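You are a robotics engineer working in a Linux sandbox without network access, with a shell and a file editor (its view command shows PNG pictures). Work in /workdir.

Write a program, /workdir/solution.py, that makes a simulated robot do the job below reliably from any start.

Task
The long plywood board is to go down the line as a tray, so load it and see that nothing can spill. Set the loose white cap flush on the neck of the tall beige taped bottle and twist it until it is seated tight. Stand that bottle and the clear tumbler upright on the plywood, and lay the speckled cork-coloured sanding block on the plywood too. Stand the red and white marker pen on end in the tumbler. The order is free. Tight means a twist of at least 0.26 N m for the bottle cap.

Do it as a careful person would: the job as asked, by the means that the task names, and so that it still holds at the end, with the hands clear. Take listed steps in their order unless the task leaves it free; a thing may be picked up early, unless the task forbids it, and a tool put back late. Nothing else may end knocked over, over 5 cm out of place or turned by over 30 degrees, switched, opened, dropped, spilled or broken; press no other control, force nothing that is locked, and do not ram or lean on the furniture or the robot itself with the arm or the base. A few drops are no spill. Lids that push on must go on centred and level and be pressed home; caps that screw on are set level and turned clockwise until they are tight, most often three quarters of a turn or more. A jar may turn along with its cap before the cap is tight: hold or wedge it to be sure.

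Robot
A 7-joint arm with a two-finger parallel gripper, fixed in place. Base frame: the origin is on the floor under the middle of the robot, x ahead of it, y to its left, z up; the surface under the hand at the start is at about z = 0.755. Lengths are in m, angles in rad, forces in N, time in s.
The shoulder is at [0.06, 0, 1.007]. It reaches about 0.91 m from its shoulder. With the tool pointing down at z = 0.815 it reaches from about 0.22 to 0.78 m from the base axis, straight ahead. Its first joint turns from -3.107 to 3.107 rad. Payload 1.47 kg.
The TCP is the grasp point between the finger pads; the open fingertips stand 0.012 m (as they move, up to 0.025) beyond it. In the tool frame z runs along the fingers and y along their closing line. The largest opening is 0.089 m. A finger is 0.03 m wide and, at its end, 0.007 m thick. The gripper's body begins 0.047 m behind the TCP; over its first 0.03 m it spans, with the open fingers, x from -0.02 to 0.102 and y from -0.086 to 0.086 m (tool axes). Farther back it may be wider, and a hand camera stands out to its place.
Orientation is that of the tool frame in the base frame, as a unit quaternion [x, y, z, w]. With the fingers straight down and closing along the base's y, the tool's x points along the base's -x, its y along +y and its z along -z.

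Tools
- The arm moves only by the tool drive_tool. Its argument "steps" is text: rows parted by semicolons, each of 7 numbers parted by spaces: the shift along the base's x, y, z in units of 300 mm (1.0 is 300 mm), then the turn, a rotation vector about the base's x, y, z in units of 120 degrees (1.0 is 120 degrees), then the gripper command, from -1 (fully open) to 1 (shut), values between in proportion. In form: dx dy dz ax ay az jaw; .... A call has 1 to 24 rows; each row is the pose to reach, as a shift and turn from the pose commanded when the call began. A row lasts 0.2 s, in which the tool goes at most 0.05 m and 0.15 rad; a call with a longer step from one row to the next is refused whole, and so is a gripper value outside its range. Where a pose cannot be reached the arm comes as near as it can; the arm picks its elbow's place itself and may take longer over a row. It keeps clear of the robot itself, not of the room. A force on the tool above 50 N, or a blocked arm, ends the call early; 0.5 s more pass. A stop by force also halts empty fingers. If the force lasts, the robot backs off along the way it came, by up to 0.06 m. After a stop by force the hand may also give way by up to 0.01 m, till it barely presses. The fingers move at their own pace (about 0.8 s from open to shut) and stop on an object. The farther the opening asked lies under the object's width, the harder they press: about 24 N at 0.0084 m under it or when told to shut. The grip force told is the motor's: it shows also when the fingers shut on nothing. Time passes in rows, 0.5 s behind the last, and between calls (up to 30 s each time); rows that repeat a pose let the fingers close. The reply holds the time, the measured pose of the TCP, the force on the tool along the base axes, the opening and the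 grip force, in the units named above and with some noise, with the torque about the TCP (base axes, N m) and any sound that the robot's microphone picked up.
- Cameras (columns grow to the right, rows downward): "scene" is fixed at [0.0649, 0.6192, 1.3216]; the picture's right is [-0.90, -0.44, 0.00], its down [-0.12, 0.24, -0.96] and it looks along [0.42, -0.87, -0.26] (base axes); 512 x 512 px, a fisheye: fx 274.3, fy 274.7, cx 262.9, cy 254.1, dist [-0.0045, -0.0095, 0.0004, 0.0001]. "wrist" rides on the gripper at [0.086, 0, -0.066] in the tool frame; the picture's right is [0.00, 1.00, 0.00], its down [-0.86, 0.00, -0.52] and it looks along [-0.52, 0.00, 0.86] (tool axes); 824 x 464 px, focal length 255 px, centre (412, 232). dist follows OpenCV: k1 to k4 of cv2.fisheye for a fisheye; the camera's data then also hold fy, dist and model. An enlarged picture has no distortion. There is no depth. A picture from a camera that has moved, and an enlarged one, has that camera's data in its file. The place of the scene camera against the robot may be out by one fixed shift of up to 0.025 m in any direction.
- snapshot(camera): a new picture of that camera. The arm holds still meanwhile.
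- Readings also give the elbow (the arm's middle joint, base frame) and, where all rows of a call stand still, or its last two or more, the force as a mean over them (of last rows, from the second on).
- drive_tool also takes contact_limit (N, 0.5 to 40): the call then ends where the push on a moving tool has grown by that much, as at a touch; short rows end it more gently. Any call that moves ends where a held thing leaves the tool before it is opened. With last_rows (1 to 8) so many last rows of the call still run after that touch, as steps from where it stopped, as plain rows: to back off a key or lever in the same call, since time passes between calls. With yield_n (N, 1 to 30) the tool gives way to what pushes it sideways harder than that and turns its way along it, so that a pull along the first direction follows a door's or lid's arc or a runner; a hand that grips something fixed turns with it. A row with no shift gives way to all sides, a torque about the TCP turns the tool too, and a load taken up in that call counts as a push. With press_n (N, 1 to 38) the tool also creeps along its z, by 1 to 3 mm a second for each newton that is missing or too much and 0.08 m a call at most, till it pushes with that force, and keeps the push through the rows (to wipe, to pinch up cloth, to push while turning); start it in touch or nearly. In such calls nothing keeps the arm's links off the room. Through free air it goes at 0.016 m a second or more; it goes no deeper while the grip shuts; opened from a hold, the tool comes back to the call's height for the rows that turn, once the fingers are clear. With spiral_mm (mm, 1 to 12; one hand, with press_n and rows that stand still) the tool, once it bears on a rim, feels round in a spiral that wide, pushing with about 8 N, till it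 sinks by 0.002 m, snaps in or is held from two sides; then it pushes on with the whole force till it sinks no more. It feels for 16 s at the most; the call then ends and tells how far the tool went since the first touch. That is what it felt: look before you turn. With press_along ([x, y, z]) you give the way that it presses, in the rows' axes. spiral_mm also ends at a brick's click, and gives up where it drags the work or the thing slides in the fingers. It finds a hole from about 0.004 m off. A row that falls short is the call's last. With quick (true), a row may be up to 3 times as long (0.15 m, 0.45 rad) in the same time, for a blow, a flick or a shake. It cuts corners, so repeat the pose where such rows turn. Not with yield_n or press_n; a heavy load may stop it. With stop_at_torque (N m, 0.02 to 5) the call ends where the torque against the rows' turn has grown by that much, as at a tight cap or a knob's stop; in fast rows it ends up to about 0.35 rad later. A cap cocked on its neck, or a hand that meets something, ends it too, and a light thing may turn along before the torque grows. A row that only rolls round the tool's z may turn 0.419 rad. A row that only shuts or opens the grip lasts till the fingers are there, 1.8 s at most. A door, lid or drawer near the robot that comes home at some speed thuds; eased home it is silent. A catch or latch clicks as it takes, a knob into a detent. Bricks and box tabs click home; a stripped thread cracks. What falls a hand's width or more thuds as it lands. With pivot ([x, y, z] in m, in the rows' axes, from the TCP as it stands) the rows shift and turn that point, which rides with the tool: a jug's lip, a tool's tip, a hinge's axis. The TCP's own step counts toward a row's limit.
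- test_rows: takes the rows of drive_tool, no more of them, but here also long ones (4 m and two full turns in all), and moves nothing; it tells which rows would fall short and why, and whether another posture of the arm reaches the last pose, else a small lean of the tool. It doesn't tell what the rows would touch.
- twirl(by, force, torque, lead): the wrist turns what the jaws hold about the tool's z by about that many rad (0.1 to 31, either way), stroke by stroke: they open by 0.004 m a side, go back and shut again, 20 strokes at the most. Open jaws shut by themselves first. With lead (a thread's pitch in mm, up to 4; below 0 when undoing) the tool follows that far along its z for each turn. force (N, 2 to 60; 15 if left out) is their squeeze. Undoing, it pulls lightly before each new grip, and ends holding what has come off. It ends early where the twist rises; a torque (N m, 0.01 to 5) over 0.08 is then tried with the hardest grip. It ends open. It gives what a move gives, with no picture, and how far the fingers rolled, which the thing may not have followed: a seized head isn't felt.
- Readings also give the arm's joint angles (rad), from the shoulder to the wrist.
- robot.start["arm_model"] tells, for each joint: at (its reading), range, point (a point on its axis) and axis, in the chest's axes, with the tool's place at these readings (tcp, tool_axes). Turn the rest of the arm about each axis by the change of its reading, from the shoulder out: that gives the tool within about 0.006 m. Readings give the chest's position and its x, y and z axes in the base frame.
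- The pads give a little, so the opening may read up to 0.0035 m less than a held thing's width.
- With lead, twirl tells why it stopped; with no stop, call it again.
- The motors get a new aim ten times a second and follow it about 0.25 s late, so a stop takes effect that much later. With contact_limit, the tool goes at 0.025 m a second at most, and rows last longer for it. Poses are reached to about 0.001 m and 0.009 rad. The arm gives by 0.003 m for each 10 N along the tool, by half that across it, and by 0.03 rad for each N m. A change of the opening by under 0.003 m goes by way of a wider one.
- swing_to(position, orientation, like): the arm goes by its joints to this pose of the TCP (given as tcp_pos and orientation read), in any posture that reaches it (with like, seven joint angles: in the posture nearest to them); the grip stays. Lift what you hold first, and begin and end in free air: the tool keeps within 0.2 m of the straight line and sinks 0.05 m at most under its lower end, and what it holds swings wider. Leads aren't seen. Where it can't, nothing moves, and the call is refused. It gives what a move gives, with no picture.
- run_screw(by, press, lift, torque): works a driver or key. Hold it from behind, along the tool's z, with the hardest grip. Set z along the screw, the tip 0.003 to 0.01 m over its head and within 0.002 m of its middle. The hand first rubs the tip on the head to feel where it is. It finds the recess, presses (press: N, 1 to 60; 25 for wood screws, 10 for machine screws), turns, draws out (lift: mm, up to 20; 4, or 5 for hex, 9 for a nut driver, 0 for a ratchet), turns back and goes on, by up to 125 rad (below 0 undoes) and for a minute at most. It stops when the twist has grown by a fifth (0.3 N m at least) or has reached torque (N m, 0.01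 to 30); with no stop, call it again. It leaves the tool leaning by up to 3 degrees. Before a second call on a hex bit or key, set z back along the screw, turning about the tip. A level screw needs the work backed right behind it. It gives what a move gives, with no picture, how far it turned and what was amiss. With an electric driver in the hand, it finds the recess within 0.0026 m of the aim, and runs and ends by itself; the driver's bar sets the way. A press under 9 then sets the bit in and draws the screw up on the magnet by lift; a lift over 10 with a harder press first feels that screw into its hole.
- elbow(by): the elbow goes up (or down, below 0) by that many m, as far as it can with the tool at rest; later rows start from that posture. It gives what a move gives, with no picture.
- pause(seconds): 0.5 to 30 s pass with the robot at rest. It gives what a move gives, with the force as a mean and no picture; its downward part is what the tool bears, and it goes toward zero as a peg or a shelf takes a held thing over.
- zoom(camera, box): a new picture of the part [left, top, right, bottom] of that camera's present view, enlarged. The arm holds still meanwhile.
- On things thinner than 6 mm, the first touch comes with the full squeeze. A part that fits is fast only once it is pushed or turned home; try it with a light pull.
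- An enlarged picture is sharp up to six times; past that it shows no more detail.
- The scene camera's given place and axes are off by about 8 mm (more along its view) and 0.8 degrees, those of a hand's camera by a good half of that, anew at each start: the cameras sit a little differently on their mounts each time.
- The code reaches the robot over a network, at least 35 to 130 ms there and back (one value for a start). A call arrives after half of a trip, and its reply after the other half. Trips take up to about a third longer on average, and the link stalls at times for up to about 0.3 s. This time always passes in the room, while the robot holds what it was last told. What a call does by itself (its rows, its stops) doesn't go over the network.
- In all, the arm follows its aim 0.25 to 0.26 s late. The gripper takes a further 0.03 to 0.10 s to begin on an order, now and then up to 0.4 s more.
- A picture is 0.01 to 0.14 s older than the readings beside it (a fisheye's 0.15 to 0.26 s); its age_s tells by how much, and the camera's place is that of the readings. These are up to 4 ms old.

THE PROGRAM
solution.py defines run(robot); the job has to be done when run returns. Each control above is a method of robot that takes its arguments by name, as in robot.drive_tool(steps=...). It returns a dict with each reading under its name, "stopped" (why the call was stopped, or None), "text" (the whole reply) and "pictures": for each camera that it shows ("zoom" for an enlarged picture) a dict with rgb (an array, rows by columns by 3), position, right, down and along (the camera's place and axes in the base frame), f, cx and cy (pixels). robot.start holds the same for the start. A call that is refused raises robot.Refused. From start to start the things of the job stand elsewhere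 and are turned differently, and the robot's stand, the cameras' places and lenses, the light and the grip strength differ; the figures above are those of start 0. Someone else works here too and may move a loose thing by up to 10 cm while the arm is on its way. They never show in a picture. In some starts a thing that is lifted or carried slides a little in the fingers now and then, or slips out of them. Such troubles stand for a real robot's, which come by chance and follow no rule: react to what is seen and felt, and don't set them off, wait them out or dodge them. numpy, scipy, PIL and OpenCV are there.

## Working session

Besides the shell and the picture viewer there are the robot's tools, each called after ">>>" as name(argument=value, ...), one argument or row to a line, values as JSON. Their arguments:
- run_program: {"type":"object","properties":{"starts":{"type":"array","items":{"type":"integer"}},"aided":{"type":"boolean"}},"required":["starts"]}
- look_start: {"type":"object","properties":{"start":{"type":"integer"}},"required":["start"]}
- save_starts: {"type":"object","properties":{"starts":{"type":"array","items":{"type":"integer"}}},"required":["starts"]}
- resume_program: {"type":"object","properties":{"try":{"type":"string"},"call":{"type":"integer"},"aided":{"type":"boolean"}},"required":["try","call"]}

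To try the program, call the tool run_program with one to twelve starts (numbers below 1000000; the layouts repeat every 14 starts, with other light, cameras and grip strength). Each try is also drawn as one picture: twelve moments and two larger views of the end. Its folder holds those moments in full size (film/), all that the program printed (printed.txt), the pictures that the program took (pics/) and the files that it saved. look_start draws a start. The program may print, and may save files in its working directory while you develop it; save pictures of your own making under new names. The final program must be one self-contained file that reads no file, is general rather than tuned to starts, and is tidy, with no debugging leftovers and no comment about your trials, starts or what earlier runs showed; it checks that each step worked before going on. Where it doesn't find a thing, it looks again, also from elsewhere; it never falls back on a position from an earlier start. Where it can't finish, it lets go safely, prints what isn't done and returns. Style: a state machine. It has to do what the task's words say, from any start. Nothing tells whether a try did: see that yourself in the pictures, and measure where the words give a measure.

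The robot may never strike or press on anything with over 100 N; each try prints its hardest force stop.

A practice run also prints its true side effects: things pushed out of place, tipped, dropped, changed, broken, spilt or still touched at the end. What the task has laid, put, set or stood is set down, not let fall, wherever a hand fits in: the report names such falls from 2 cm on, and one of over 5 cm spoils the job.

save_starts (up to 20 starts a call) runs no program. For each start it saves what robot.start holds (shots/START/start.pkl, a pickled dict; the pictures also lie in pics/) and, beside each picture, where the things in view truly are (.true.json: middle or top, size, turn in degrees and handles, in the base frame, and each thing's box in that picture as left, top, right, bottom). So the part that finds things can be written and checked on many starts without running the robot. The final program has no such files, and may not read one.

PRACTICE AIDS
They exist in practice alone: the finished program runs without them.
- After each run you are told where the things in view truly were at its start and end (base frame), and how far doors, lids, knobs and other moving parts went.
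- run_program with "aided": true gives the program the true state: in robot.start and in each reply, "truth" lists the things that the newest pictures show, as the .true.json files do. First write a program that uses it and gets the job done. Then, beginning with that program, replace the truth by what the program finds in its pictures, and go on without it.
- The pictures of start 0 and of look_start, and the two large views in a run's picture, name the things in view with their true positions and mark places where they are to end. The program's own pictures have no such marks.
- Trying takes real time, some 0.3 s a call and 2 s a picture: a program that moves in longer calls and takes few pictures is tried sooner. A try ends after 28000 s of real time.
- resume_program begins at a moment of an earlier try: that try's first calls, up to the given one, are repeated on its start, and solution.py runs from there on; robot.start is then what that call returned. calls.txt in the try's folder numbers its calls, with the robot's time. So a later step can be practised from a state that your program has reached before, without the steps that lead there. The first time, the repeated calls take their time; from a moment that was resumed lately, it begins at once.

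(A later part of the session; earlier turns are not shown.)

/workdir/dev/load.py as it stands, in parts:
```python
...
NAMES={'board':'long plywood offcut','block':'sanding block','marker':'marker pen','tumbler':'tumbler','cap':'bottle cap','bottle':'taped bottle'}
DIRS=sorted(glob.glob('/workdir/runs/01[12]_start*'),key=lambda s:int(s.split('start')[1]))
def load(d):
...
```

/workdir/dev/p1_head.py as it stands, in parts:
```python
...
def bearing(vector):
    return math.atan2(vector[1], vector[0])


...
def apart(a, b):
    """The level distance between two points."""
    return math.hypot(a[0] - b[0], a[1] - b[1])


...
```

```bash
cd /workdir && cat dev/p1_head.py && cat dev/p2_vision.py
```

```text
"""Load the plywood tray with the sanding block, the tumbler with the marker in it and the capped bottle.

The hand camera surveys the bench, calibrates its own mount and finds the things by their shapes and
colours. A state machine then takes the chores one by one: look, plan, grip, carry, set down, check.
The cap gets its last twist on the rubber belt, where a downward push keeps the bottle from turning.
Lengths are in m, angles in rad, forces in N.
"""
import itertools
import math
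from dataclasses import dataclass, replace

import cv2
import numpy as np
from scipy.optimize import least_squares
from scipy.spatial import cKDTree
from scipy.spatial.transform import Rotation

UP = np.array([0.0, 0.0, 1.0])
STILL = np.zeros(3)
SURFACE = 0.755

# The things of the job.
BOARD_LENGTH, BOARD_WIDTH = 0.364, 0.135
BLOCK_LENGTH, BLOCK_WIDTH, BLOCK_HEIGHT = 0.110, 0.062, 0.030
MARKER_LENGTH, MARKER_RADIUS = 0.135, 0.009
TUMBLER_RADIUS, TUMBLER_HEIGHT = 0.040, 0.092
CAP_RADIUS, CAP_HEIGHT = 0.0165, 0.016
BOTTLE_RADIUS, BOTTLE_HEIGHT, CAPPED_HEIGHT = 0.029, 0.253, 0.257

# The hand, in the tool frame.
FULL_OPENING = 0.0888
CAMERA_PLACE = np.array([0.086, 0.0, -0.066])
CAMERA_AXES = np.array([[0.0, -0.856, -0.517], [1.0, 0.0, 0.0], [0.0, -0.517, 0.856]])
CAMERA_TILT = math.radians(31.1)
PICTURE_SIZE = np.array([824, 464])


def turn(vector):
    """The rotation matrix of a rotation vector."""
    return cv2.Rodrigues(np.asarray(vector, float))[0]


def turn_between(start, end):
    """The rotation vector, in base axes, that takes one orientation to another."""
    return Rotation.from_matrix(end @ start.T).as_rotvec()


def lean(azimuth, tilt):
    """Tool axes with the camera on the side of `azimuth` and the fingers tilted that way from straight down."""
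    return turn(azimuth * UP) @ turn([0.0, -tilt, 0.0]) @ np.diag([1.0, -1.0, -1.0])


def heading(angle):
    return np.array([math.cos(angle), math.sin(angle), 0.0])


def bearing(vector):
    return math.atan2(vector[1], vector[0])


def wrap(angle):
    return (angle + math.pi) % (2 * math.pi) - math.pi


def apart(a, b):
    """The level distance between two points."""
    return math.hypot(a[0] - b[0], a[1] - b[1])


def at_height(point, z):
    return np.array([point[0], point[1], z])


def finger_reach(opening):
    """How far the fingertips stand beyond the TCP at an opening."""
    return float(np.interp(opening, [0.0, 0.018, 0.034, 0.049, 0.067, 0.080, 0.089],
                           [0.0244, 0.0255, 0.0248, 0.0230, 0.0196, 0.0158, 0.0124]))


def hand_boxes(opening):
    """The hand as boxes (lowest corner, highest corner); the two fingers come first."""
    pad, tip = opening / 2, finger_reach(opening)
    knuckle = 0.056 + 0.36 * opening
    sides = [((-0.015, pad, tip - 0.042), (0.015, pad + 0.011, tip)),
             ((-0.015, pad, tip - 0.060), (0.015, pad + 0.022, tip - 0.030)),
             ((-0.010, 0.020, -0.095), (0.010, knuckle, -0.042))]
    boxes = []
    for low, high in sides:
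        boxes += [(low, high), ((low[0], -high[1], low[2]), (high[0], -low[1], high[2]))]
    boxes += [((-0.024, -0.050, -0.085), (0.024, 0.050, -0.047)),
              ((-0.038, -0.050, -0.190), (0.038, 0.050, -0.085)),
              ((-0.058, -0.018, -0.125), (-0.030, 0.018, -0.087)),
              ((0.035, -0.006, -0.135), (0.080, 0.006, -0.095)),
              ((0.076, -0.015, -0.102), (0.113, 0.015, -0.064))]
    return np.array(boxes)


def corners(box):
    return np.array(list(itertools.product(*box.T)))


@dataclass
class Thing:
    """Where a thing is: the middle of its underside, and the way its long axis points."""
    kind: str
    foot: np.ndarray
    yaw: float = 0.0
    score: float = 0.0


# ---------------------------------------------------------------------------------------------------------------
# Seeing
# ---------------------------------------------------------------------------------------------------------------

class Camera:
    """What is learnt about the hand camera: the error of its mount, and its colour cast."""

    def __init__(self):
        self.mount = np.zeros(6)
        self.gains = np.ones(3, np.float32)

    def calibrate(self, pictures):
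        """Find the mount error under which the rays to matched features meet. Tells whether that worked."""
        sift = cv2.SIFT_create(3000, contrastThreshold=0.02, enable_precise_upscale=True)
        rays, marks = [], []
        for picture in pictures:
            points, described = sift.detectAndCompute(cv2.cvtColor(picture.rgb, cv2.COLOR_RGB2GRAY), picture.clear)
            flat = (np.array([point.pt for point in points]).reshape(-1, 2) - picture.centre) / picture.focal
            ray = np.c_[flat, np.ones(len(flat))]
            rays.append(ray / np.linalg.norm(ray, axis=1, keepdims=True))
            marks.append(described)
        pairs = [(i, j, rays[i][best.queryIdx], rays[j][best.trainIdx])
                 for i, j in itertools.combinations(range(len(pictures)), 2) if min(len(rays[i]), len(rays[j])) > 2
                 for best, second in cv2.BFMatcher().knnMatch(marks[i], marks[j], k=2)
                 if best.distance < 0.75 * second.distance]
        if len(pairs) < 100:
            return False
        first, second, ray_a, ray_b = map(np.array, zip(*pairs))
        given_axes = np.array([picture.given_axes for picture in pictures])
        given_places = np.array([picture.given_place for picture in pictures])

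        def misses(mount):
            axes, places = given_axes @ turn(mount[:3]), given_places + given_axes @ mount[3:]
            a, b = np.einsum("nij,nj->ni", axes[first], ray_a), np.einsum("nij,nj->ni", axes[second], ray_b)
            base, normal = places[second] - places[first], np.cross(a, b)
            square = (normal ** 2).sum(1) + 1e-9
            depths = np.array([(np.cross(base, ray) * normal).sum(1) / square for ray in (b, a)])
            return (base * normal).sum(1) / np.sqrt(square) / (np.hypot(*depths) + 1e-9), depths

        mount = np.zeros(6)
        for gate, spread in ((0.03, 0.004), (0.006, 0.0015), (0.003, 0.001)):
            miss, depths = misses(mount)
            good = (np.abs(miss) < gate) & (depths.min(0) > 0.15) & (depths.max(0) < 3.0)
            mount = least_squares(lambda x: np.r_[misses(x)[0][good] / spread, x[:3] / 0.02, x[3:] / 0.01],
                                  mount, loss="cauchy").x
        if good.sum() < 100:
            return False
        self.mount = mount
        return True

    def balance(self, belt):
        """Set the gains so that the belt's colour, as the camera gave it, becomes its plain grey-green."""
        gains = BELT_COLOUR / belt
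        self.gains = (gains / gains.mean()).astype(np.float32)


class Picture:
    """A picture of the hand camera, with the pixels that the hand itself covers masked out."""

    def __init__(self, data, camera, opening):
        self.rgb = np.ascontiguousarray(data["rgb"], dtype=np.uint8)
        self.camera = camera
        self.focal = float(data["f"])
        self.centre = np.array([data["cx"], data["cy"]]) - 0.5
        self.given_place = np.array(data["position"], float)
        self.given_axes = np.array([data["right"], data["down"], data["along"]], float).T
        self.clear = np.full(self.rgb.shape[:2], 255, np.uint8)
        tool = self.given_axes @ CAMERA_AXES.T
        margin = np.array([[-1.0], [1.0]]) * [0.003, 0.001, 0.003]
        for box in hand_boxes(opening)[:7]:
            self.blank(self.clear, self.given_place + (corners(box + margin) - CAMERA_PLACE) @ tool.T)

    @property
    def place(self):
        return self.given_place + self.given_axes @ self.camera.mount[3:]

    def pixels(self, points):
        """Column and row of each point; far outside the picture for points behind the camera."""
        local = (points - self.place) @ (self.given_axes @ turn(self.camera.mount[:3]))
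        flat = local[..., :2] / np.maximum(local[..., 2:], 1e-3)
        return np.clip(flat * self.focal + self.centre, -2e4, 2e4).astype(np.float32)

    def blank(self, mask, points):
        """Zero the part of a mask that the convex hull of the points covers."""
        cv2.fillConvexPoly(mask, cv2.convexHull(np.rint(self.pixels(points)).astype(np.int32)), 0)

    def spread(self, points, step):
        """The colours seen at a level grid of points `step` apart, and where they are seen at all."""
        pixels = self.pixels(points)
        blur = 0.4 * step * self.focal / max(np.abs(self.place[2] - points[0, 0, 2]), 0.05)
        rgb = cv2.GaussianBlur(self.rgb, (0, 0), blur) if blur > 0.7 else self.rgb
        colours = cv2.remap(rgb, pixels, None, cv2.INTER_LINEAR, borderMode=cv2.BORDER_REPLICATE)
        seen = cv2.remap(self.clear, pixels, None, cv2.INTER_NEAREST) > 0
        return colours.astype(np.float32) * self.camera.gains, seen


BELT_COLOUR = np.array([97.0, 107.0, 105.0])


def ramp(values, low, high):
    return np.clip((values - low) / (high - low), 0.0, 1.0)


def warmth(colours):
    return (colours[..., 0] - colours[..., 2]) / (colours[..., 0] + colours[..., 2] + 20)


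def redness(colours):
    return (colours[..., 0] - colours[..., 1]) / (colours[..., 0] + colours[..., 1] + 20)


def wood(colours, step):
    return ramp(warmth(colours), 0.09, 0.17) * ramp(redness(colours), 0.26, 0.20) * ramp(colours[..., 0], 40, 70)


def cork(colours, step):
    """Wood colour that is speckled all over."""
    shade = np.log(colours[..., 1] + 10)
    grain = np.abs(cv2.GaussianBlur(shade, (0, 0), max(0.0006 / step, 0.3))
                   - cv2.GaussianBlur(shade, (0, 0), max(0.002 / step, 1.0)))
    size = 2 * max(round(0.005 / step), 1) + 1
    typical = cv2.medianBlur(np.clip(grain * 2000, 0, 255).astype(np.uint8), size) / 2000
    return (wood(colours, step) * ramp(typical, 0.008, 0.02)).astype(np.float32)


def red(colours, step):
    return ramp(redness(colours), 0.14, 0.26) * ramp(colours[..., 2] / (colours[..., 1] + 1), 0.7, 0.85)


def white(colours, step):
    return ramp(colours.min(-1), 90, 150) * ramp(np.abs(warmth(colours) - 0.02), 0.12, 0.07)


def beige(colours, step):
    warm = warmth(colours)
    return ramp(warm, 0.025, 0.055) * ramp(warm, 0.22, 0.17) * ramp(colours[..., 0], 45, 70)


def edges(colours, step):
    """The direction of clear edges as a doubled angle, so that both sides of a line agree."""
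    smooth = cv2.GaussianBlur(colours, (0, 0), 0.7)
    slope = (cv2.Scharr(smooth, -1, 1, 0) + 1j * cv2.Scharr(smooth, -1, 0, 1)) / 32
    return (slope ** 2).sum(-1) / ((np.abs(slope) ** 2).sum(-1) + 30)


def patch(length, width, shift=0.0):
    """A template that wants its feature inside a rectangle."""
    def weights(x, y, step):
        return ramp(np.maximum(np.abs(x - shift) - length / 2, np.abs(y) - width / 2), step / 2, -step / 2)
    return weights


def framed(length, width, band, shift=0.0):
    """A template that wants its feature inside a rectangle and not in a band around it."""
    def weights(x, y, step):
        inside = patch(length, width, shift)(x, y, step)
        around = patch(length + 2 * band, width + 2 * band, shift)(x, y, step) - inside
        return inside - around * inside.sum() / around.sum()
    return weights


def disc(radius, hole=-1.0):
    def weights(x, y, step):
        distance = np.hypot(x, y)
        return ramp(distance - radius, step / 2, -step / 2) * (distance > hole)
    return weights


def ring(radius):
    """A template that wants edges running along a circle."""
    def weights(x, y, step):
        return np.exp(-0.5 * ((np.hypot(x, y) - radius) / step) ** 2 - 2j * np.arctan2(y, x))
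    return weights


@dataclass
class Look:
    """How a thing looks: layers of (height over its foot, feature, template, weight)."""
    layers: list
    radius: float
    period: float = 0.0
    step: float = 0.002
    enough: float = 0.5


MARKER_LAYERS = [(MARKER_RADIUS, red, framed(0.046, 0.018, 0.005, 0.0445), 2),
                 (MARKER_RADIUS, red, framed(0.010, 0.015, 0.005, -0.0625), 1),
                 (MARKER_RADIUS, white, patch(0.070, 0.010, -0.018), 1)]
BOARD_LOOK = Look([(0.0, wood, framed(BOARD_LENGTH, BOARD_WIDTH, 0.02), 1)], 0.23, math.pi, 0.005, 0.6)
FROM_AFAR = {
    "board": BOARD_LOOK,
    "block": Look([(BLOCK_HEIGHT, wood, framed(BLOCK_LENGTH, BLOCK_WIDTH, 0.012), 1),
                   (BLOCK_HEIGHT, cork, framed(BLOCK_LENGTH, BLOCK_WIDTH, 0.012), 1)], 0.085, math.pi, 0.0025, 0.2),
    "marker": Look(MARKER_LAYERS, 0.08, 2 * math.pi, 0.003, 0.35),
    "tumbler": Look([(TUMBLER_HEIGHT, edges, ring(0.039), 2), (0.003, edges, ring(0.027), 1)], 0.05, enough=0.15),
    "cap": Look([(CAP_HEIGHT, edges, ring(CAP_RADIUS), 3), (CAP_HEIGHT, white, disc(0.013), 1)], 0.025, enough=0.35),
    "bottle": Look([(z, beige, disc(BOTTLE_RADIUS), 1) for z in (0.02, 0.07, 0.12, 0.17, 0.21)], 0.035,
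                   step=0.004, enough=0.4),
}
FROM_NEAR = {
    "board": replace(BOARD_LOOK, step=0.002),
    "block": Look([(BLOCK_HEIGHT, cork, framed(BLOCK_LENGTH, BLOCK_WIDTH, 0.008), 1)], 0.08, math.pi, 0.0008, 0.55),
    "marker": Look(MARKER_LAYERS, 0.08, 2 * math.pi, 0.0008, 0.55),
    "tumbler": Look([(TUMBLER_HEIGHT, edges, ring(0.039), 1)], 0.045, step=0.0008, enough=0.45),
    "cap": Look([(CAP_HEIGHT, edges, ring(0.0163), 4), (CAP_HEIGHT, white, disc(0.013), 1)], 0.02,
                step=0.0004, enough=0.5),
    "bottle": Look([(BOTTLE_HEIGHT, edges, ring(0.0128), 3), (0.22, beige, disc(0.024, 0.020), 1)], 0.027,
                   step=0.0004, enough=0.5),
}


def level_grid(middle, half, step):
    """Points of a square level grid; x grows with the column and y with the row."""
    ticks = np.arange(-round(half / step), round(half / step) + 1) * step
    return np.stack([*np.meshgrid(ticks, ticks), np.zeros((len(ticks),) * 2)], -1) + middle


def correlate(image, kernel):
    if np.iscomplexobj(kernel):
        return correlate(image.real, kernel.real) - correlate(image.imag, kernel.imag)
    return cv2.matchTemplate(np.ascontiguousarray(image, np.float32), np.ascontiguousarray(kernel, np.float32),
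                             cv2.TM_CCORR)


def match(look, pictures, middle, half, yaws=None, count=1):
    """The best places for a look within `half` of `middle`, as a list of (foot, yaw, score)."""
    step = look.step
    kernel_grid, places = level_grid(STILL, look.radius, step), level_grid(middle, half, step)
    grid = level_grid(middle, (len(kernel_grid) // 2 + len(places) // 2) * step, step)
    fused = {}
    for height, feature, _, _ in look.layers:
        if (height, feature) not in fused:
            total, views = 0.0, 0.0
            for picture in pictures:
                colours, seen = picture.spread(grid + height * UP, step)
                total, views = total + feature(colours, step) * seen, views + seen
            fused[height, feature] = total, views
    if yaws is None:
        yaws = np.arange(0.0, look.period, math.radians(5)) if look.period else [0.0]
    best, best_yaw = np.full(places.shape[:2], -1.0), np.zeros(places.shape[:2])
    for yaw in yaws:
        x, y = kernel_grid @ heading(yaw), kernel_grid @ heading(yaw + math.pi / 2)
        score = 0.0
        for height, feature, template, weight in look.layers:
            total, views = fused[height, feature]
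            kernel = template(x, y, step)
            for part in [kernel] if np.iscomplexobj(kernel) else [np.maximum(kernel, 0), np.minimum(kernel, 0)]:
                if part.any():
                    least = np.abs(part).sum() * max(0.5, 0.35 * len(pictures))
                    score = score + weight * correlate(total, part) / np.maximum(correlate(views, np.abs(part)), least)
        score /= sum(layer[3] for layer in look.layers)
        best_yaw[score > best] = yaw
        best = np.maximum(best, score)
    found = []
    for _ in range(count):
        peak = np.unravel_index(best.argmax(), best.shape)
        distance = np.linalg.norm(places - places[peak], axis=-1)
        weights = np.maximum(best - best[peak] + 0.04, 0) * (distance < 3.5 * step)
        found.append(((places * weights[..., None]).sum((0, 1)) / weights.sum(), best_yaw[peak], best[peak]))
        best[distance < max(look.radius / 2, 0.02)] = -1.0
    return found
```

```bash
cd /workdir && cat dev/base0.py dev/e6.py dev/load.py dev/t2.py
```

```text
import pickle, math, time, os
import numpy as np, cv2
from scipy.spatial.transform import Rotation as Rot
np.set_printoptions(precision=4,suppress=True,linewidth=160)
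UP=np.array([0,0,1.])
def rv(v): return Rot.from_rotvec(v).as_matrix()
def lean(az,tilt,roll=0.):
    down=np.diag([1.,-1,-1])
    return rv([0,0,az])@rv([0,-tilt,0])@down@rv([0,0,roll])
class Kin:
    def __init__(s,start):
        m=start['arm_model'];s.c=np.array(start['chest position'])
        s.P=np.array(m['point']);A=np.array(m['axis']);s.A=A/np.linalg.norm(A,axis=1)[:,None]
        s.at=np.array(m['at']);s.lim=np.array(m['range']);s.tcp=np.array(m['tcp']);s.R0=Rot.from_matrix(np.array(m['tool_axes']).T).as_matrix()
    def fk(s,q):
        R=np.eye(3);t=s.c.copy();pts=[];ax=[]
        for i in range(7):
            pts.append(R@s.P[i]+t);ax.append(R@s.A[i])
            Ri=cv2.Rodrigues(s.A[i]*(q[i]-s.at[i]))[0]
            t=t+R@(s.P[i]-Ri@s.P[i]);R=R@Ri
        return R@s.tcp+t,R@s.R0,np.array(pts),np.array(ax)
    def ik(s,p,R,q=None):
        if q is None: q=np.array([math.atan2(p[1],p[0]-.06),0,0,1.5,0,1.3,0.])
        q=np.array(q,float)
        for it in range(100):
            t,Rc,pts,ax=s.fk(q)
            e=np.r_[p-t,0.3*cv2.Rodrigues(R@Rc.T)[0].ravel()]
            if np.linalg.norm(e)<2e-4: return q
            J=np.vstack([np.cross(ax,t-pts).T,0.3*ax.T])
            W=np.array([1,1,.3,1,1,1,1])
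            dq=W*((J*W).T@np.linalg.solve((J*W)@(J*W).T+1e-4*np.eye(6),e))
            dq*=min(1,0.4/np.abs(dq).max())
            q=np.clip(q+dq,s.lim[:,0]+.05,s.lim[:,1]-.05)
        return None
class Arm:
    def __init__(s,robot):
        s.r=robot;s.last=robot.start;s.jaw=-1.;s.n=0
        s.kin=Kin(robot.start) if 'arm_model' in robot.start else None
    @property
    def p(s): return np.array(s.last['tcp_pos'])
    @property
    def R(s): return Rot.from_quat(s.last['orientation']).as_matrix()
    def call(s,name,show=False,**k):
        r=getattr(s.r,name)(**k)
        if 'tcp_pos' in r: s.last=r
        if show: print(">>",name,{a:b for a,b in k.items() if a not in("steps","like","position","orientation")}," | ".join(l for l in r["text"].split("\n") if not l.startswith(("chest","elbow"))))
        elif r.get('stopped') or 'sound' in r['text']: print('STOP',r['stopped'],[l for l in r['text'].split('\n') if 'sound' in l])
        return r
    def rows(s,rows,**k):
        return s.call('drive_tool',steps='; '.join(' '.join('%.5f'%v for v in [*(np.array(d)/.3),*(np.array(w)/math.radians(120)),j]) for d,w,j in rows),**k)
    def move(s,p,R=None,step=.045,hold=0,**k):
        p=np.array(p,float)
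        if R is None: R=s.R
        while True:
            d=p-s.p;w=Rot.from_matrix(R@s.R.T).as_rotvec()
            n=max(1,math.ceil(max(np.linalg.norm(d)/step,np.linalg.norm(w)/.14)))
            m=min(n,22)
            r=s.rows([(d*min(i,m)/n,w*min(i,m)/n,s.jaw) for i in range(1,m+1+hold)],**k)
            if m==n or r['stopped']: return r
    def swing(s,p,R,**k):
        q=s.kin.ik(np.array(p),R)
        return s.call('swing_to',position=[float(v) for v in p],orientation=[float(v) for v in Rot.from_matrix(R).as_quat()],like=[float(v) for v in q],**k)
    def grip(s,j,**k):
        s.jaw=j
        return s.rows([([0,0,0],[0,0,0],j)]*2,**k)
    def snap(s,name,cam='wrist',box=None):
        if box is not None:
            W,H=(824,464) if cam=='wrist' else (512,512)
            box=np.clip(box,0,[W,H,W,H])
        r=s.call('snapshot',camera=cam) if box is None else s.call('zoom',camera=cam,box=[int(b) for b in box])
        pic=dict(list(r['pictures'].values())[0]);pic['tcp']=s.p;pic['R']=s.R;pic['truth']=r.get('truth');pic['width']=s.last['gripper_width']
        pickle.dump(pic,open(name+'.pkl','wb'))
        return pic
def project(pic,X):
    d=np.asarray(X)-pic['position']
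    x,y,z=d@pic['right'],d@pic['down'],d@pic['along']
    if pic.get('model')=='fisheye':
        r=np.hypot(x,y);th=np.arctan2(r,z);k=pic['dist'];t=th*(1+k[0]*th**2+k[1]*th**4+k[2]*th**6+k[3]*th**8)
        return np.stack([pic['cx']+pic['f']*t*x/r,pic['cy']+pic['fy']*t*y/r],-1)
    return np.stack([pic['cx']+pic['f']*x/z,pic['cy']+pic['f']*y/z],-1)
CAM=np.array([.086,0,-.066]);CAMZ=np.array([-.52,0,.854])
def lookpose(X,az,elev,dist):
    """camera looks at X along azimuth az, elev from vertical"""
    R=lean(az,elev+math.radians(31.3))
    return np.array(X)-dist*(R@CAMZ)-R@CAM,R
J=lambda w:1-2*w/.0888
Z=[0,0,0]
def yaws(a):
    r=a.call('snapshot',camera='wrist')
    t={t['name']:t for t in r['truth']}
    b,c=t['taped bottle'],t['bottle cap']
    return 'bottle %d tilt %d rel %d'%(b['yaw'],b['tilt'],(c['yaw']-b['yaw']+180)%360-180)
def press(a,N):
    p0=a.p;R0=a.R;F=np.zeros(3);T=F
    for k,goal in enumerate([N/3,2*N/3,N,N,N,N,N]):
        d=(p0-a.p)+.0003*F;d[2]=-(goal-F[2])*.0006
        rad=p0[:2]-[.06,0];rad/=np.linalg.norm(rad)
        d[:2]+=rad*d[2]*.15
        w=np.cross(a.R[:,2],R0[:,2])
        r=a.rows([(d/2,w/2,1),(d,w,1),(d,w,1),(d,w,1)])
        F=np.array(r['mean force']);T=np.array(r['ft_torque']);h=.265
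        c=np.array([-h*F[0]-T[1],T[0]-h*F[1]])/(F[2]+5.5)
        if k>=2 and np.linalg.norm(c)<.005 and abs(F[2]-N)<2:break
    print('   k',k,'dp',((a.p-p0)*1000).round(1),'F',F.round(1),'T',T.round(2),'cop',(c*1000).round())
def unload(a):
    for k in range(3):
        F=np.array(a.last['ft_force'])
        if abs(F[2])<2:break
        d=np.array([0,0,F[2]*.0006]);rad=a.p[:2]-[.06,0];d[:2]=rad/np.linalg.norm(rad)*d[2]*.15
        a.rows([(d/2,Z,1),(d,Z,1)])
def test(a,N,z,R):
    for lim in (.25,.3,.35,.4,.5):
        a.grip(J(.05))
        t=[t for t in a.call('snapshot',camera='wrist')['truth'] if t['name']=='bottle cap'][0]
        a.move([*t['centre'][:2],z],R,hold=1);a.grip(1)
        press(a,N)
        r=a.rows([(Z,[0,0,-.04*i],1) for i in range(1,7)],stop_at_torque=lim)
        print('  twist',lim,'STOP' if r['stopped'] else 'none',r['ft_force'],r['ft_torque'],a.p,yaws(a))
        unload(a)
        if not r['stopped']:break
    a.grip(J(.05));a.move([*a.p[:2],z],R,hold=1)
def carry(a,xy,z,R):
    a.grip(1)
    a.move([*a.p[:2],1.07]);a.move([*xy,1.07],R);a.move([*xy,z+.265+.01],R,hold=1)
    a.rows([([0,0,-.003*i],Z,1) for i in range(1,12)],contact_limit=4);print(a.p)
def run(robot):
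    a=Arm(robot)
    a.jaw=J(.05)
    for k in range(2):
        a.rows([([0,0,0],[0,0,.4*i],a.jaw) for i in range(1,6)])
    R=lean(1.6,0)
    a.move([.517,.113,1.025],R,hold=2)
    print('STEEL');test(a,28,1.025,R)
    carry(a,[.55,.27],.752,R)
    print('BELT');test(a,28,1.017,R)
    carry(a,[.142,.501],.79,R)
    print('BLOCK');test(a,28,1.055,R)
    a.move(a.p+[0,0,.06])
import pickle,glob,time,sys
exec(open('/workdir/dev/p1_head.py').read()+open('/workdir/dev/p2_vision.py').read())
np.set_printoptions(precision=4,suppress=True,linewidth=160)
NAMES={'board':'long plywood offcut','block':'sanding block','marker':'marker pen','tumbler':'tumbler','cap':'bottle cap','bottle':'taped bottle'}
DIRS=sorted(glob.glob('/workdir/runs/01[12]_start*'),key=lambda s:int(s.split('start')[1]))
def load(d):
    import os
    cam=Camera()
    ps=[Picture(pickle.load(open(f,'rb')),cam,.0888) for f in sorted(glob.glob(d+'/v?.pkl'))]
    T=pickle.load(open(d+'/truth.pkl','rb'))
    if os.path.exists(d+'/mount.npy'): cam.mount=np.load(d+'/mount.npy')
    else: cam.calibrate(ps);np.save(d+'/mount.npy',cam.mount)
    b=T[NAMES['board']];y=math.radians(b['yaw']);c=np.array(b['centre']);e=heading(y)*np.sign(heading(y)@c)
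    col,seen=ps[2].spread(level_grid(c+e*.1,.01,.004),.004);cam.balance(np.median(col.reshape(-1,3),0))
    return cam,ps,T
exec(open('/workdir/dev/load.py').read())
for d in DIRS:
    cam,ps,T=load(d);s=d.split('start')[1].rjust(2);t0=time.time()
    for k,look in FROM_AFAR.items():
        f=match(look,ps,np.array([.45,.15,SURFACE]),.7,count=2)
        e=[apart(x[0],T[NAMES[k]]['centre']) for x in f]
        s+=' | %s %3.0f %.2f/%.2f'%(k[:3],e[0]*1000,f[0][2],f[1][2])
    print(s,'%.0fs'%(time.time()-t0))
```

```bash
cd /workdir && cat dev/pk.py dev/e7.py && python dev/pk.py /tmp/m7.png 2 1600 runs/012_start7/v[0-7].pkl; ls runs | tail -20; python -c "
import pickle
T=pickle.load(open('runs/012_start7/truth.pkl','rb'))
for k,v in T.items(): print(v)
"
```

```text
import sys,cv2,numpy as np,pickle
out=sys.argv[1];cols=int(sys.argv[2]);w=int(sys.argv[3]);fs=sys.argv[4:]
ims=[]
for f in fs:
    im=pickle.load(open(f,'rb'))['rgb'][...,::-1].copy()
    s=w/im.shape[1];im=cv2.resize(im,None,fx=s,fy=s,interpolation=cv2.INTER_AREA if s<1 else cv2.INTER_CUBIC)
    cv2.putText(im,'/'.join(f.split('/')[-2:])[-48:],(4,14),0,.45,(0,255,255),1)
    ims.append(im)
while len(ims)%cols: ims.append(ims[0]*0)
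cv2.imwrite(out,np.vstack([np.hstack(ims[i:i+cols]) for i in range(0,len(ims),cols)]))
def campose(c,az,elev):
    R=lean(az,elev+math.radians(31.3))
    return np.array(c)-R@CAM,R
def run(robot):
    a=Arm(robot)
    d=math.radians
    truth={}
    pic=dict(robot.start['pictures']['wrist']);pic['truth']=robot.start['truth'];pickle.dump(pic,open('v_start.pkl','wb'))
    views=[(-15,.45,1.28,0,5),(5,.62,1.2,0,-28),(30,.45,1.28,0,5),(30,.33,1.25,0,35),(55,.62,1.2,0,-28),(75,.45,1.28,0,5),(45,.5,1.22,-80,0),(15,.5,1.22,80,0)]
    for i,(az,r,z,yaw,e) in enumerate(views):
        p,R=campose([.06+r*math.cos(d(az)),r*math.sin(d(az)),z],d(az+yaw),d(e))
        try: a.swing(p,R)
        except Exception as ex: print(i,ex);continue
        pic=a.snap('v%d'%i)
        for t in pic['truth']: truth[t['name']]=t
    for nm,half in [('marker pen',70),('sanding block',70),('tumbler',60),('bottle cap',45),('taped bottle',60)]:
        if nm not in truth: print('no',nm);continue
        X=np.array([*truth[nm]['centre'][:2],truth[nm]['foot_top_z'][1]])
        az=math.atan2(X[1],X[0]-.06)
        for yaw in (0,-1.,1.,-1.6):
            p,R=campose([X[0],X[1],1.19],az+yaw,0)
            q=a.kin.ik(p,R)
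            if q is None or q[3]>2.65: continue
            try: a.swing(p,R)
            except Exception as ex: print(nm,yaw,ex);continue
            pic=a.snap('c_'+nm.split()[-1],box=[412-half,232-half,412+half,232+half])
            for t in pic['truth']: truth[t['name']]=t
            break
    pickle.dump(truth,open('truth.pkl','wb'))
005_start0
006_start0
007_start0
008_start0
009_start0
010_start0
011_start0
011_start1
011_start2
011_start3
011_start4
011_start5
011_start6
012_start10
012_start11
012_start12
012_start13
012_start7
012_start8
012_start9
{'name': 'taped bottle', 'centre': [0.309, -0.316, 0.881], 'size': [0.058, 0.058, 0.253], 'yaw': -2.0, 'tilt': 0, 'foot_top_z': [0.755, 1.008]}
{'name': 'sanding block', 'centre': [0.355, 0.146, 0.77], 'size': [0.11, 0.062, 0.03], 'yaw': 98.0, 'tilt': 0, 'foot_top_z': [0.755, 0.785]}
{'name': 'long plywood offcut', 'centre': [0.765, 0.061, 0.75], 'size': [0.135, 0.364, 0.006], 'yaw': -13.0, 'tilt': 0, 'foot_top_z': [0.747, 0.753]}
{'name': 'tumbler', 'centre': [0.244, -0.119, 0.801], 'size': [0.08, 0.078, 0.092], 'yaw': -6.0, 'tilt': 0, 'foot_top_z': [0.755, 0.847]}
{'name': 'marker pen', 'centre': [0.379, 0.299, 0.764], 'size': [0.135, 0.02, 0.018], 'yaw': -126.0, 'tilt': 0, 'foot_top_z': [0.755, 0.773]}
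{'name': 'ink pad', 'centre': [0.325, 0.001, 0.763], 'size': [0.11, 0.144, 0.016], 'yaw': 90.0, 'tilt': 0, 'foot_top_z': [0.755, 0.771]}
{'name': 'shoe hammer', 'centre': [0.245, 0.21, 0.767], 'size': [0.269, 0.118, 0.027], 'yaw': 94.0, 'tilt': 1, 'foot_top_z': [0.752, 0.782]}
{'name': 'rubber stamp', 'centre': [0.35, 0.416, 0.794], 'size': [0.062, 0.032, 0.078], 'yaw': 95.0, 'tilt': 0, 'foot_top_z': [0.755, 0.833], 'handles': [[0.35, 0.416, 0.816]]}
{'name': 'lot ticket', 'centre': [0.35, 0.526, 0.755], 'size': [0.12, 0.075, 0.001], 'yaw': 84.0, 'tilt': 0, 'foot_top_z': [0.755, 0.756]}
{'name': 'tack dish', 'centre': [0.24, 0.486, 0.767], 'size': [0.1, 0.07, 0.024], 'yaw': 90.0, 'tilt': 0, 'foot_top_z': [0.755, 0.779]}
{'name': 'lasting tack', 'centre': [0.257, 0.466, 0.761], 'size': [0.007, 0.007, 0.016], 'yaw': -80.0, 'tilt': 102, 'foot_top_z': [0.755, 0.766]}
{'name': 'bottle cap', 'centre': [0.3, -0.254, 0.763], 'size': [0.033, 0.033, 0.016], 'yaw': 90.0, 'tilt': 0, 'foot_top_z': [0.755, 0.771]}
{'name': 'pliers handle', 'centre': [0.365, -0.501, 0.76], 'handles': [[0.44, -0.526, 0.76]], 'moves': 'turns', 'axis': [0.0, 0.0, 1.0], 'pivot': [0.324, -0.489, 0.76], 'now': 0.0, 'shut_open': [0.0, 30.0]}
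{'name': 'lasting pliers', 'centre': [0.385, -0.513, 0.76], 'size': [0.214, 0.055, 0.011], 'yaw': 153.0, 'tilt': 0, 'foot_top_z': [0.755, 0.766]}
```

View /workdir/start0/pics/000_scene.png

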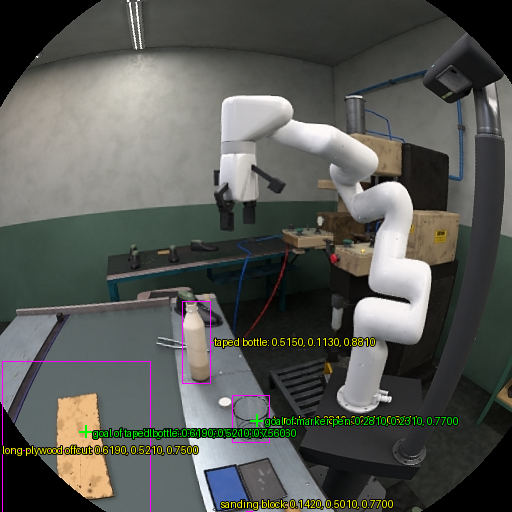

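```bash
cd /workdir && python dev/pk.py /tmp/m7.png 2 760 runs/012_start7/v[0-7].pkl; python -c "
exec(open('dev/load.py').read())
for d in DIRS:
    T=pickle.load(open(d+'/truth.pkl','rb'))
    s=d.split('start')[1]
    for k,n in NAMES.items():
        c=np.array(T[n]['centre']);s+=' | %s r%.2f a%4.0f'%(k[:3],apart(c,[.06,0]),math.degrees(bearing(c-[.06,0,0])))
        if k in('board','block','marker'): s+=' y%4d'%T[n]['yaw']
    print(s)
"
```

```text
0 | boa r0.76 a  43 y-123 | blo r0.51 a  81 y 143 | mar r0.61 a  90 y  95 | tum r0.32 a  46 | cap r0.37 a  29 | bot r0.47 a  14
1 | boa r0.65 a  55 y-128 | blo r0.52 a  72 y 143 | mar r0.62 a  85 y 147 | tum r0.42 a  35 | cap r0.44 a  23 | bot r0.47 a   4
2 | boa r0.81 a  50 y-117 | blo r0.59 a  71 y 139 | mar r0.66 a  82 y 147 | tum r0.42 a  42 | cap r0.49 a  25 | bot r0.56 a  30
3 | boa r0.77 a   1 y-165 | blo r0.44 a  18 y  89 | mar r0.51 a  37 y 102 | tum r0.40 a -23 | cap r0.42 a -36 | bot r0.48 a -49
4 | boa r0.62 a  62 y-139 | blo r0.46 a  72 y 143 | mar r0.57 a  86 y 147 | tum r0.39 a  32 | cap r0.40 a  17 | bot r0.48 a  13
5 | boa r0.70 a  -3 y-171 | blo r0.36 a  35 y  98 | mar r0.48 a  50 y 102 | tum r0.31 a -14 | cap r0.31 a -38 | bot r0.35 a -52
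6 | boa r0.79 a  45 y-148 | blo r0.48 a  76 y 143 | mar r0.59 a  89 y 147 | tum r0.33 a  13 | cap r0.39 a  22 | bot r0.44 a   3
7 | boa r0.71 a   5 y -13 | blo r0.33 a  26 y  98 | mar r0.44 a  43 y-126 | tum r0.22 a -33 | cap r0.35 a -47 | bot r0.40 a -52
8 | boa r0.83 a  60 y  71 | blo r0.48 a  77 y 143 | mar r0.60 a  89 y 147 | tum r0.29 a  38 | cap r0.39 a  23 | bot r0.48 a  17
9 | boa r0.70 a  52 y-115 | blo r0.51 a  70 y 143 | mar r0.61 a  83 y 147 | tum r0.37 a  33 | cap r0.45 a  21 | bot r0.47 a  14
10 | boa r0.66 a  18 y-180 | blo r0.61 a  40 y-101 | mar r0.72 a  50 y 102 | tum r0.48 a  11 | cap r0.39 a  -2 | bot r0.44 a -37
11 | boa r0.69 a   8 y 179 | blo r0.39 a  34 y -82 | mar r0.51 a  48 y  94 | tum r0.18 a -22 | cap r0.30 a -36 | bot r0.39 a -37
12 | boa r0.68 a   2 y 163 | blo r0.35 a  32 y  98 | mar r0.46 a  48 y 102 | tum r0.21 a -38 | cap r0.32 a -42 | bot r0.45 a -54
13 | boa r0.71 a  41 y  54 | blo r0.47 a  74 y 143 | mar r0.58 a  87 y 147 | tum r0.44 a  33 | cap r0.40 a  20 | bot r0.41 a   9
```

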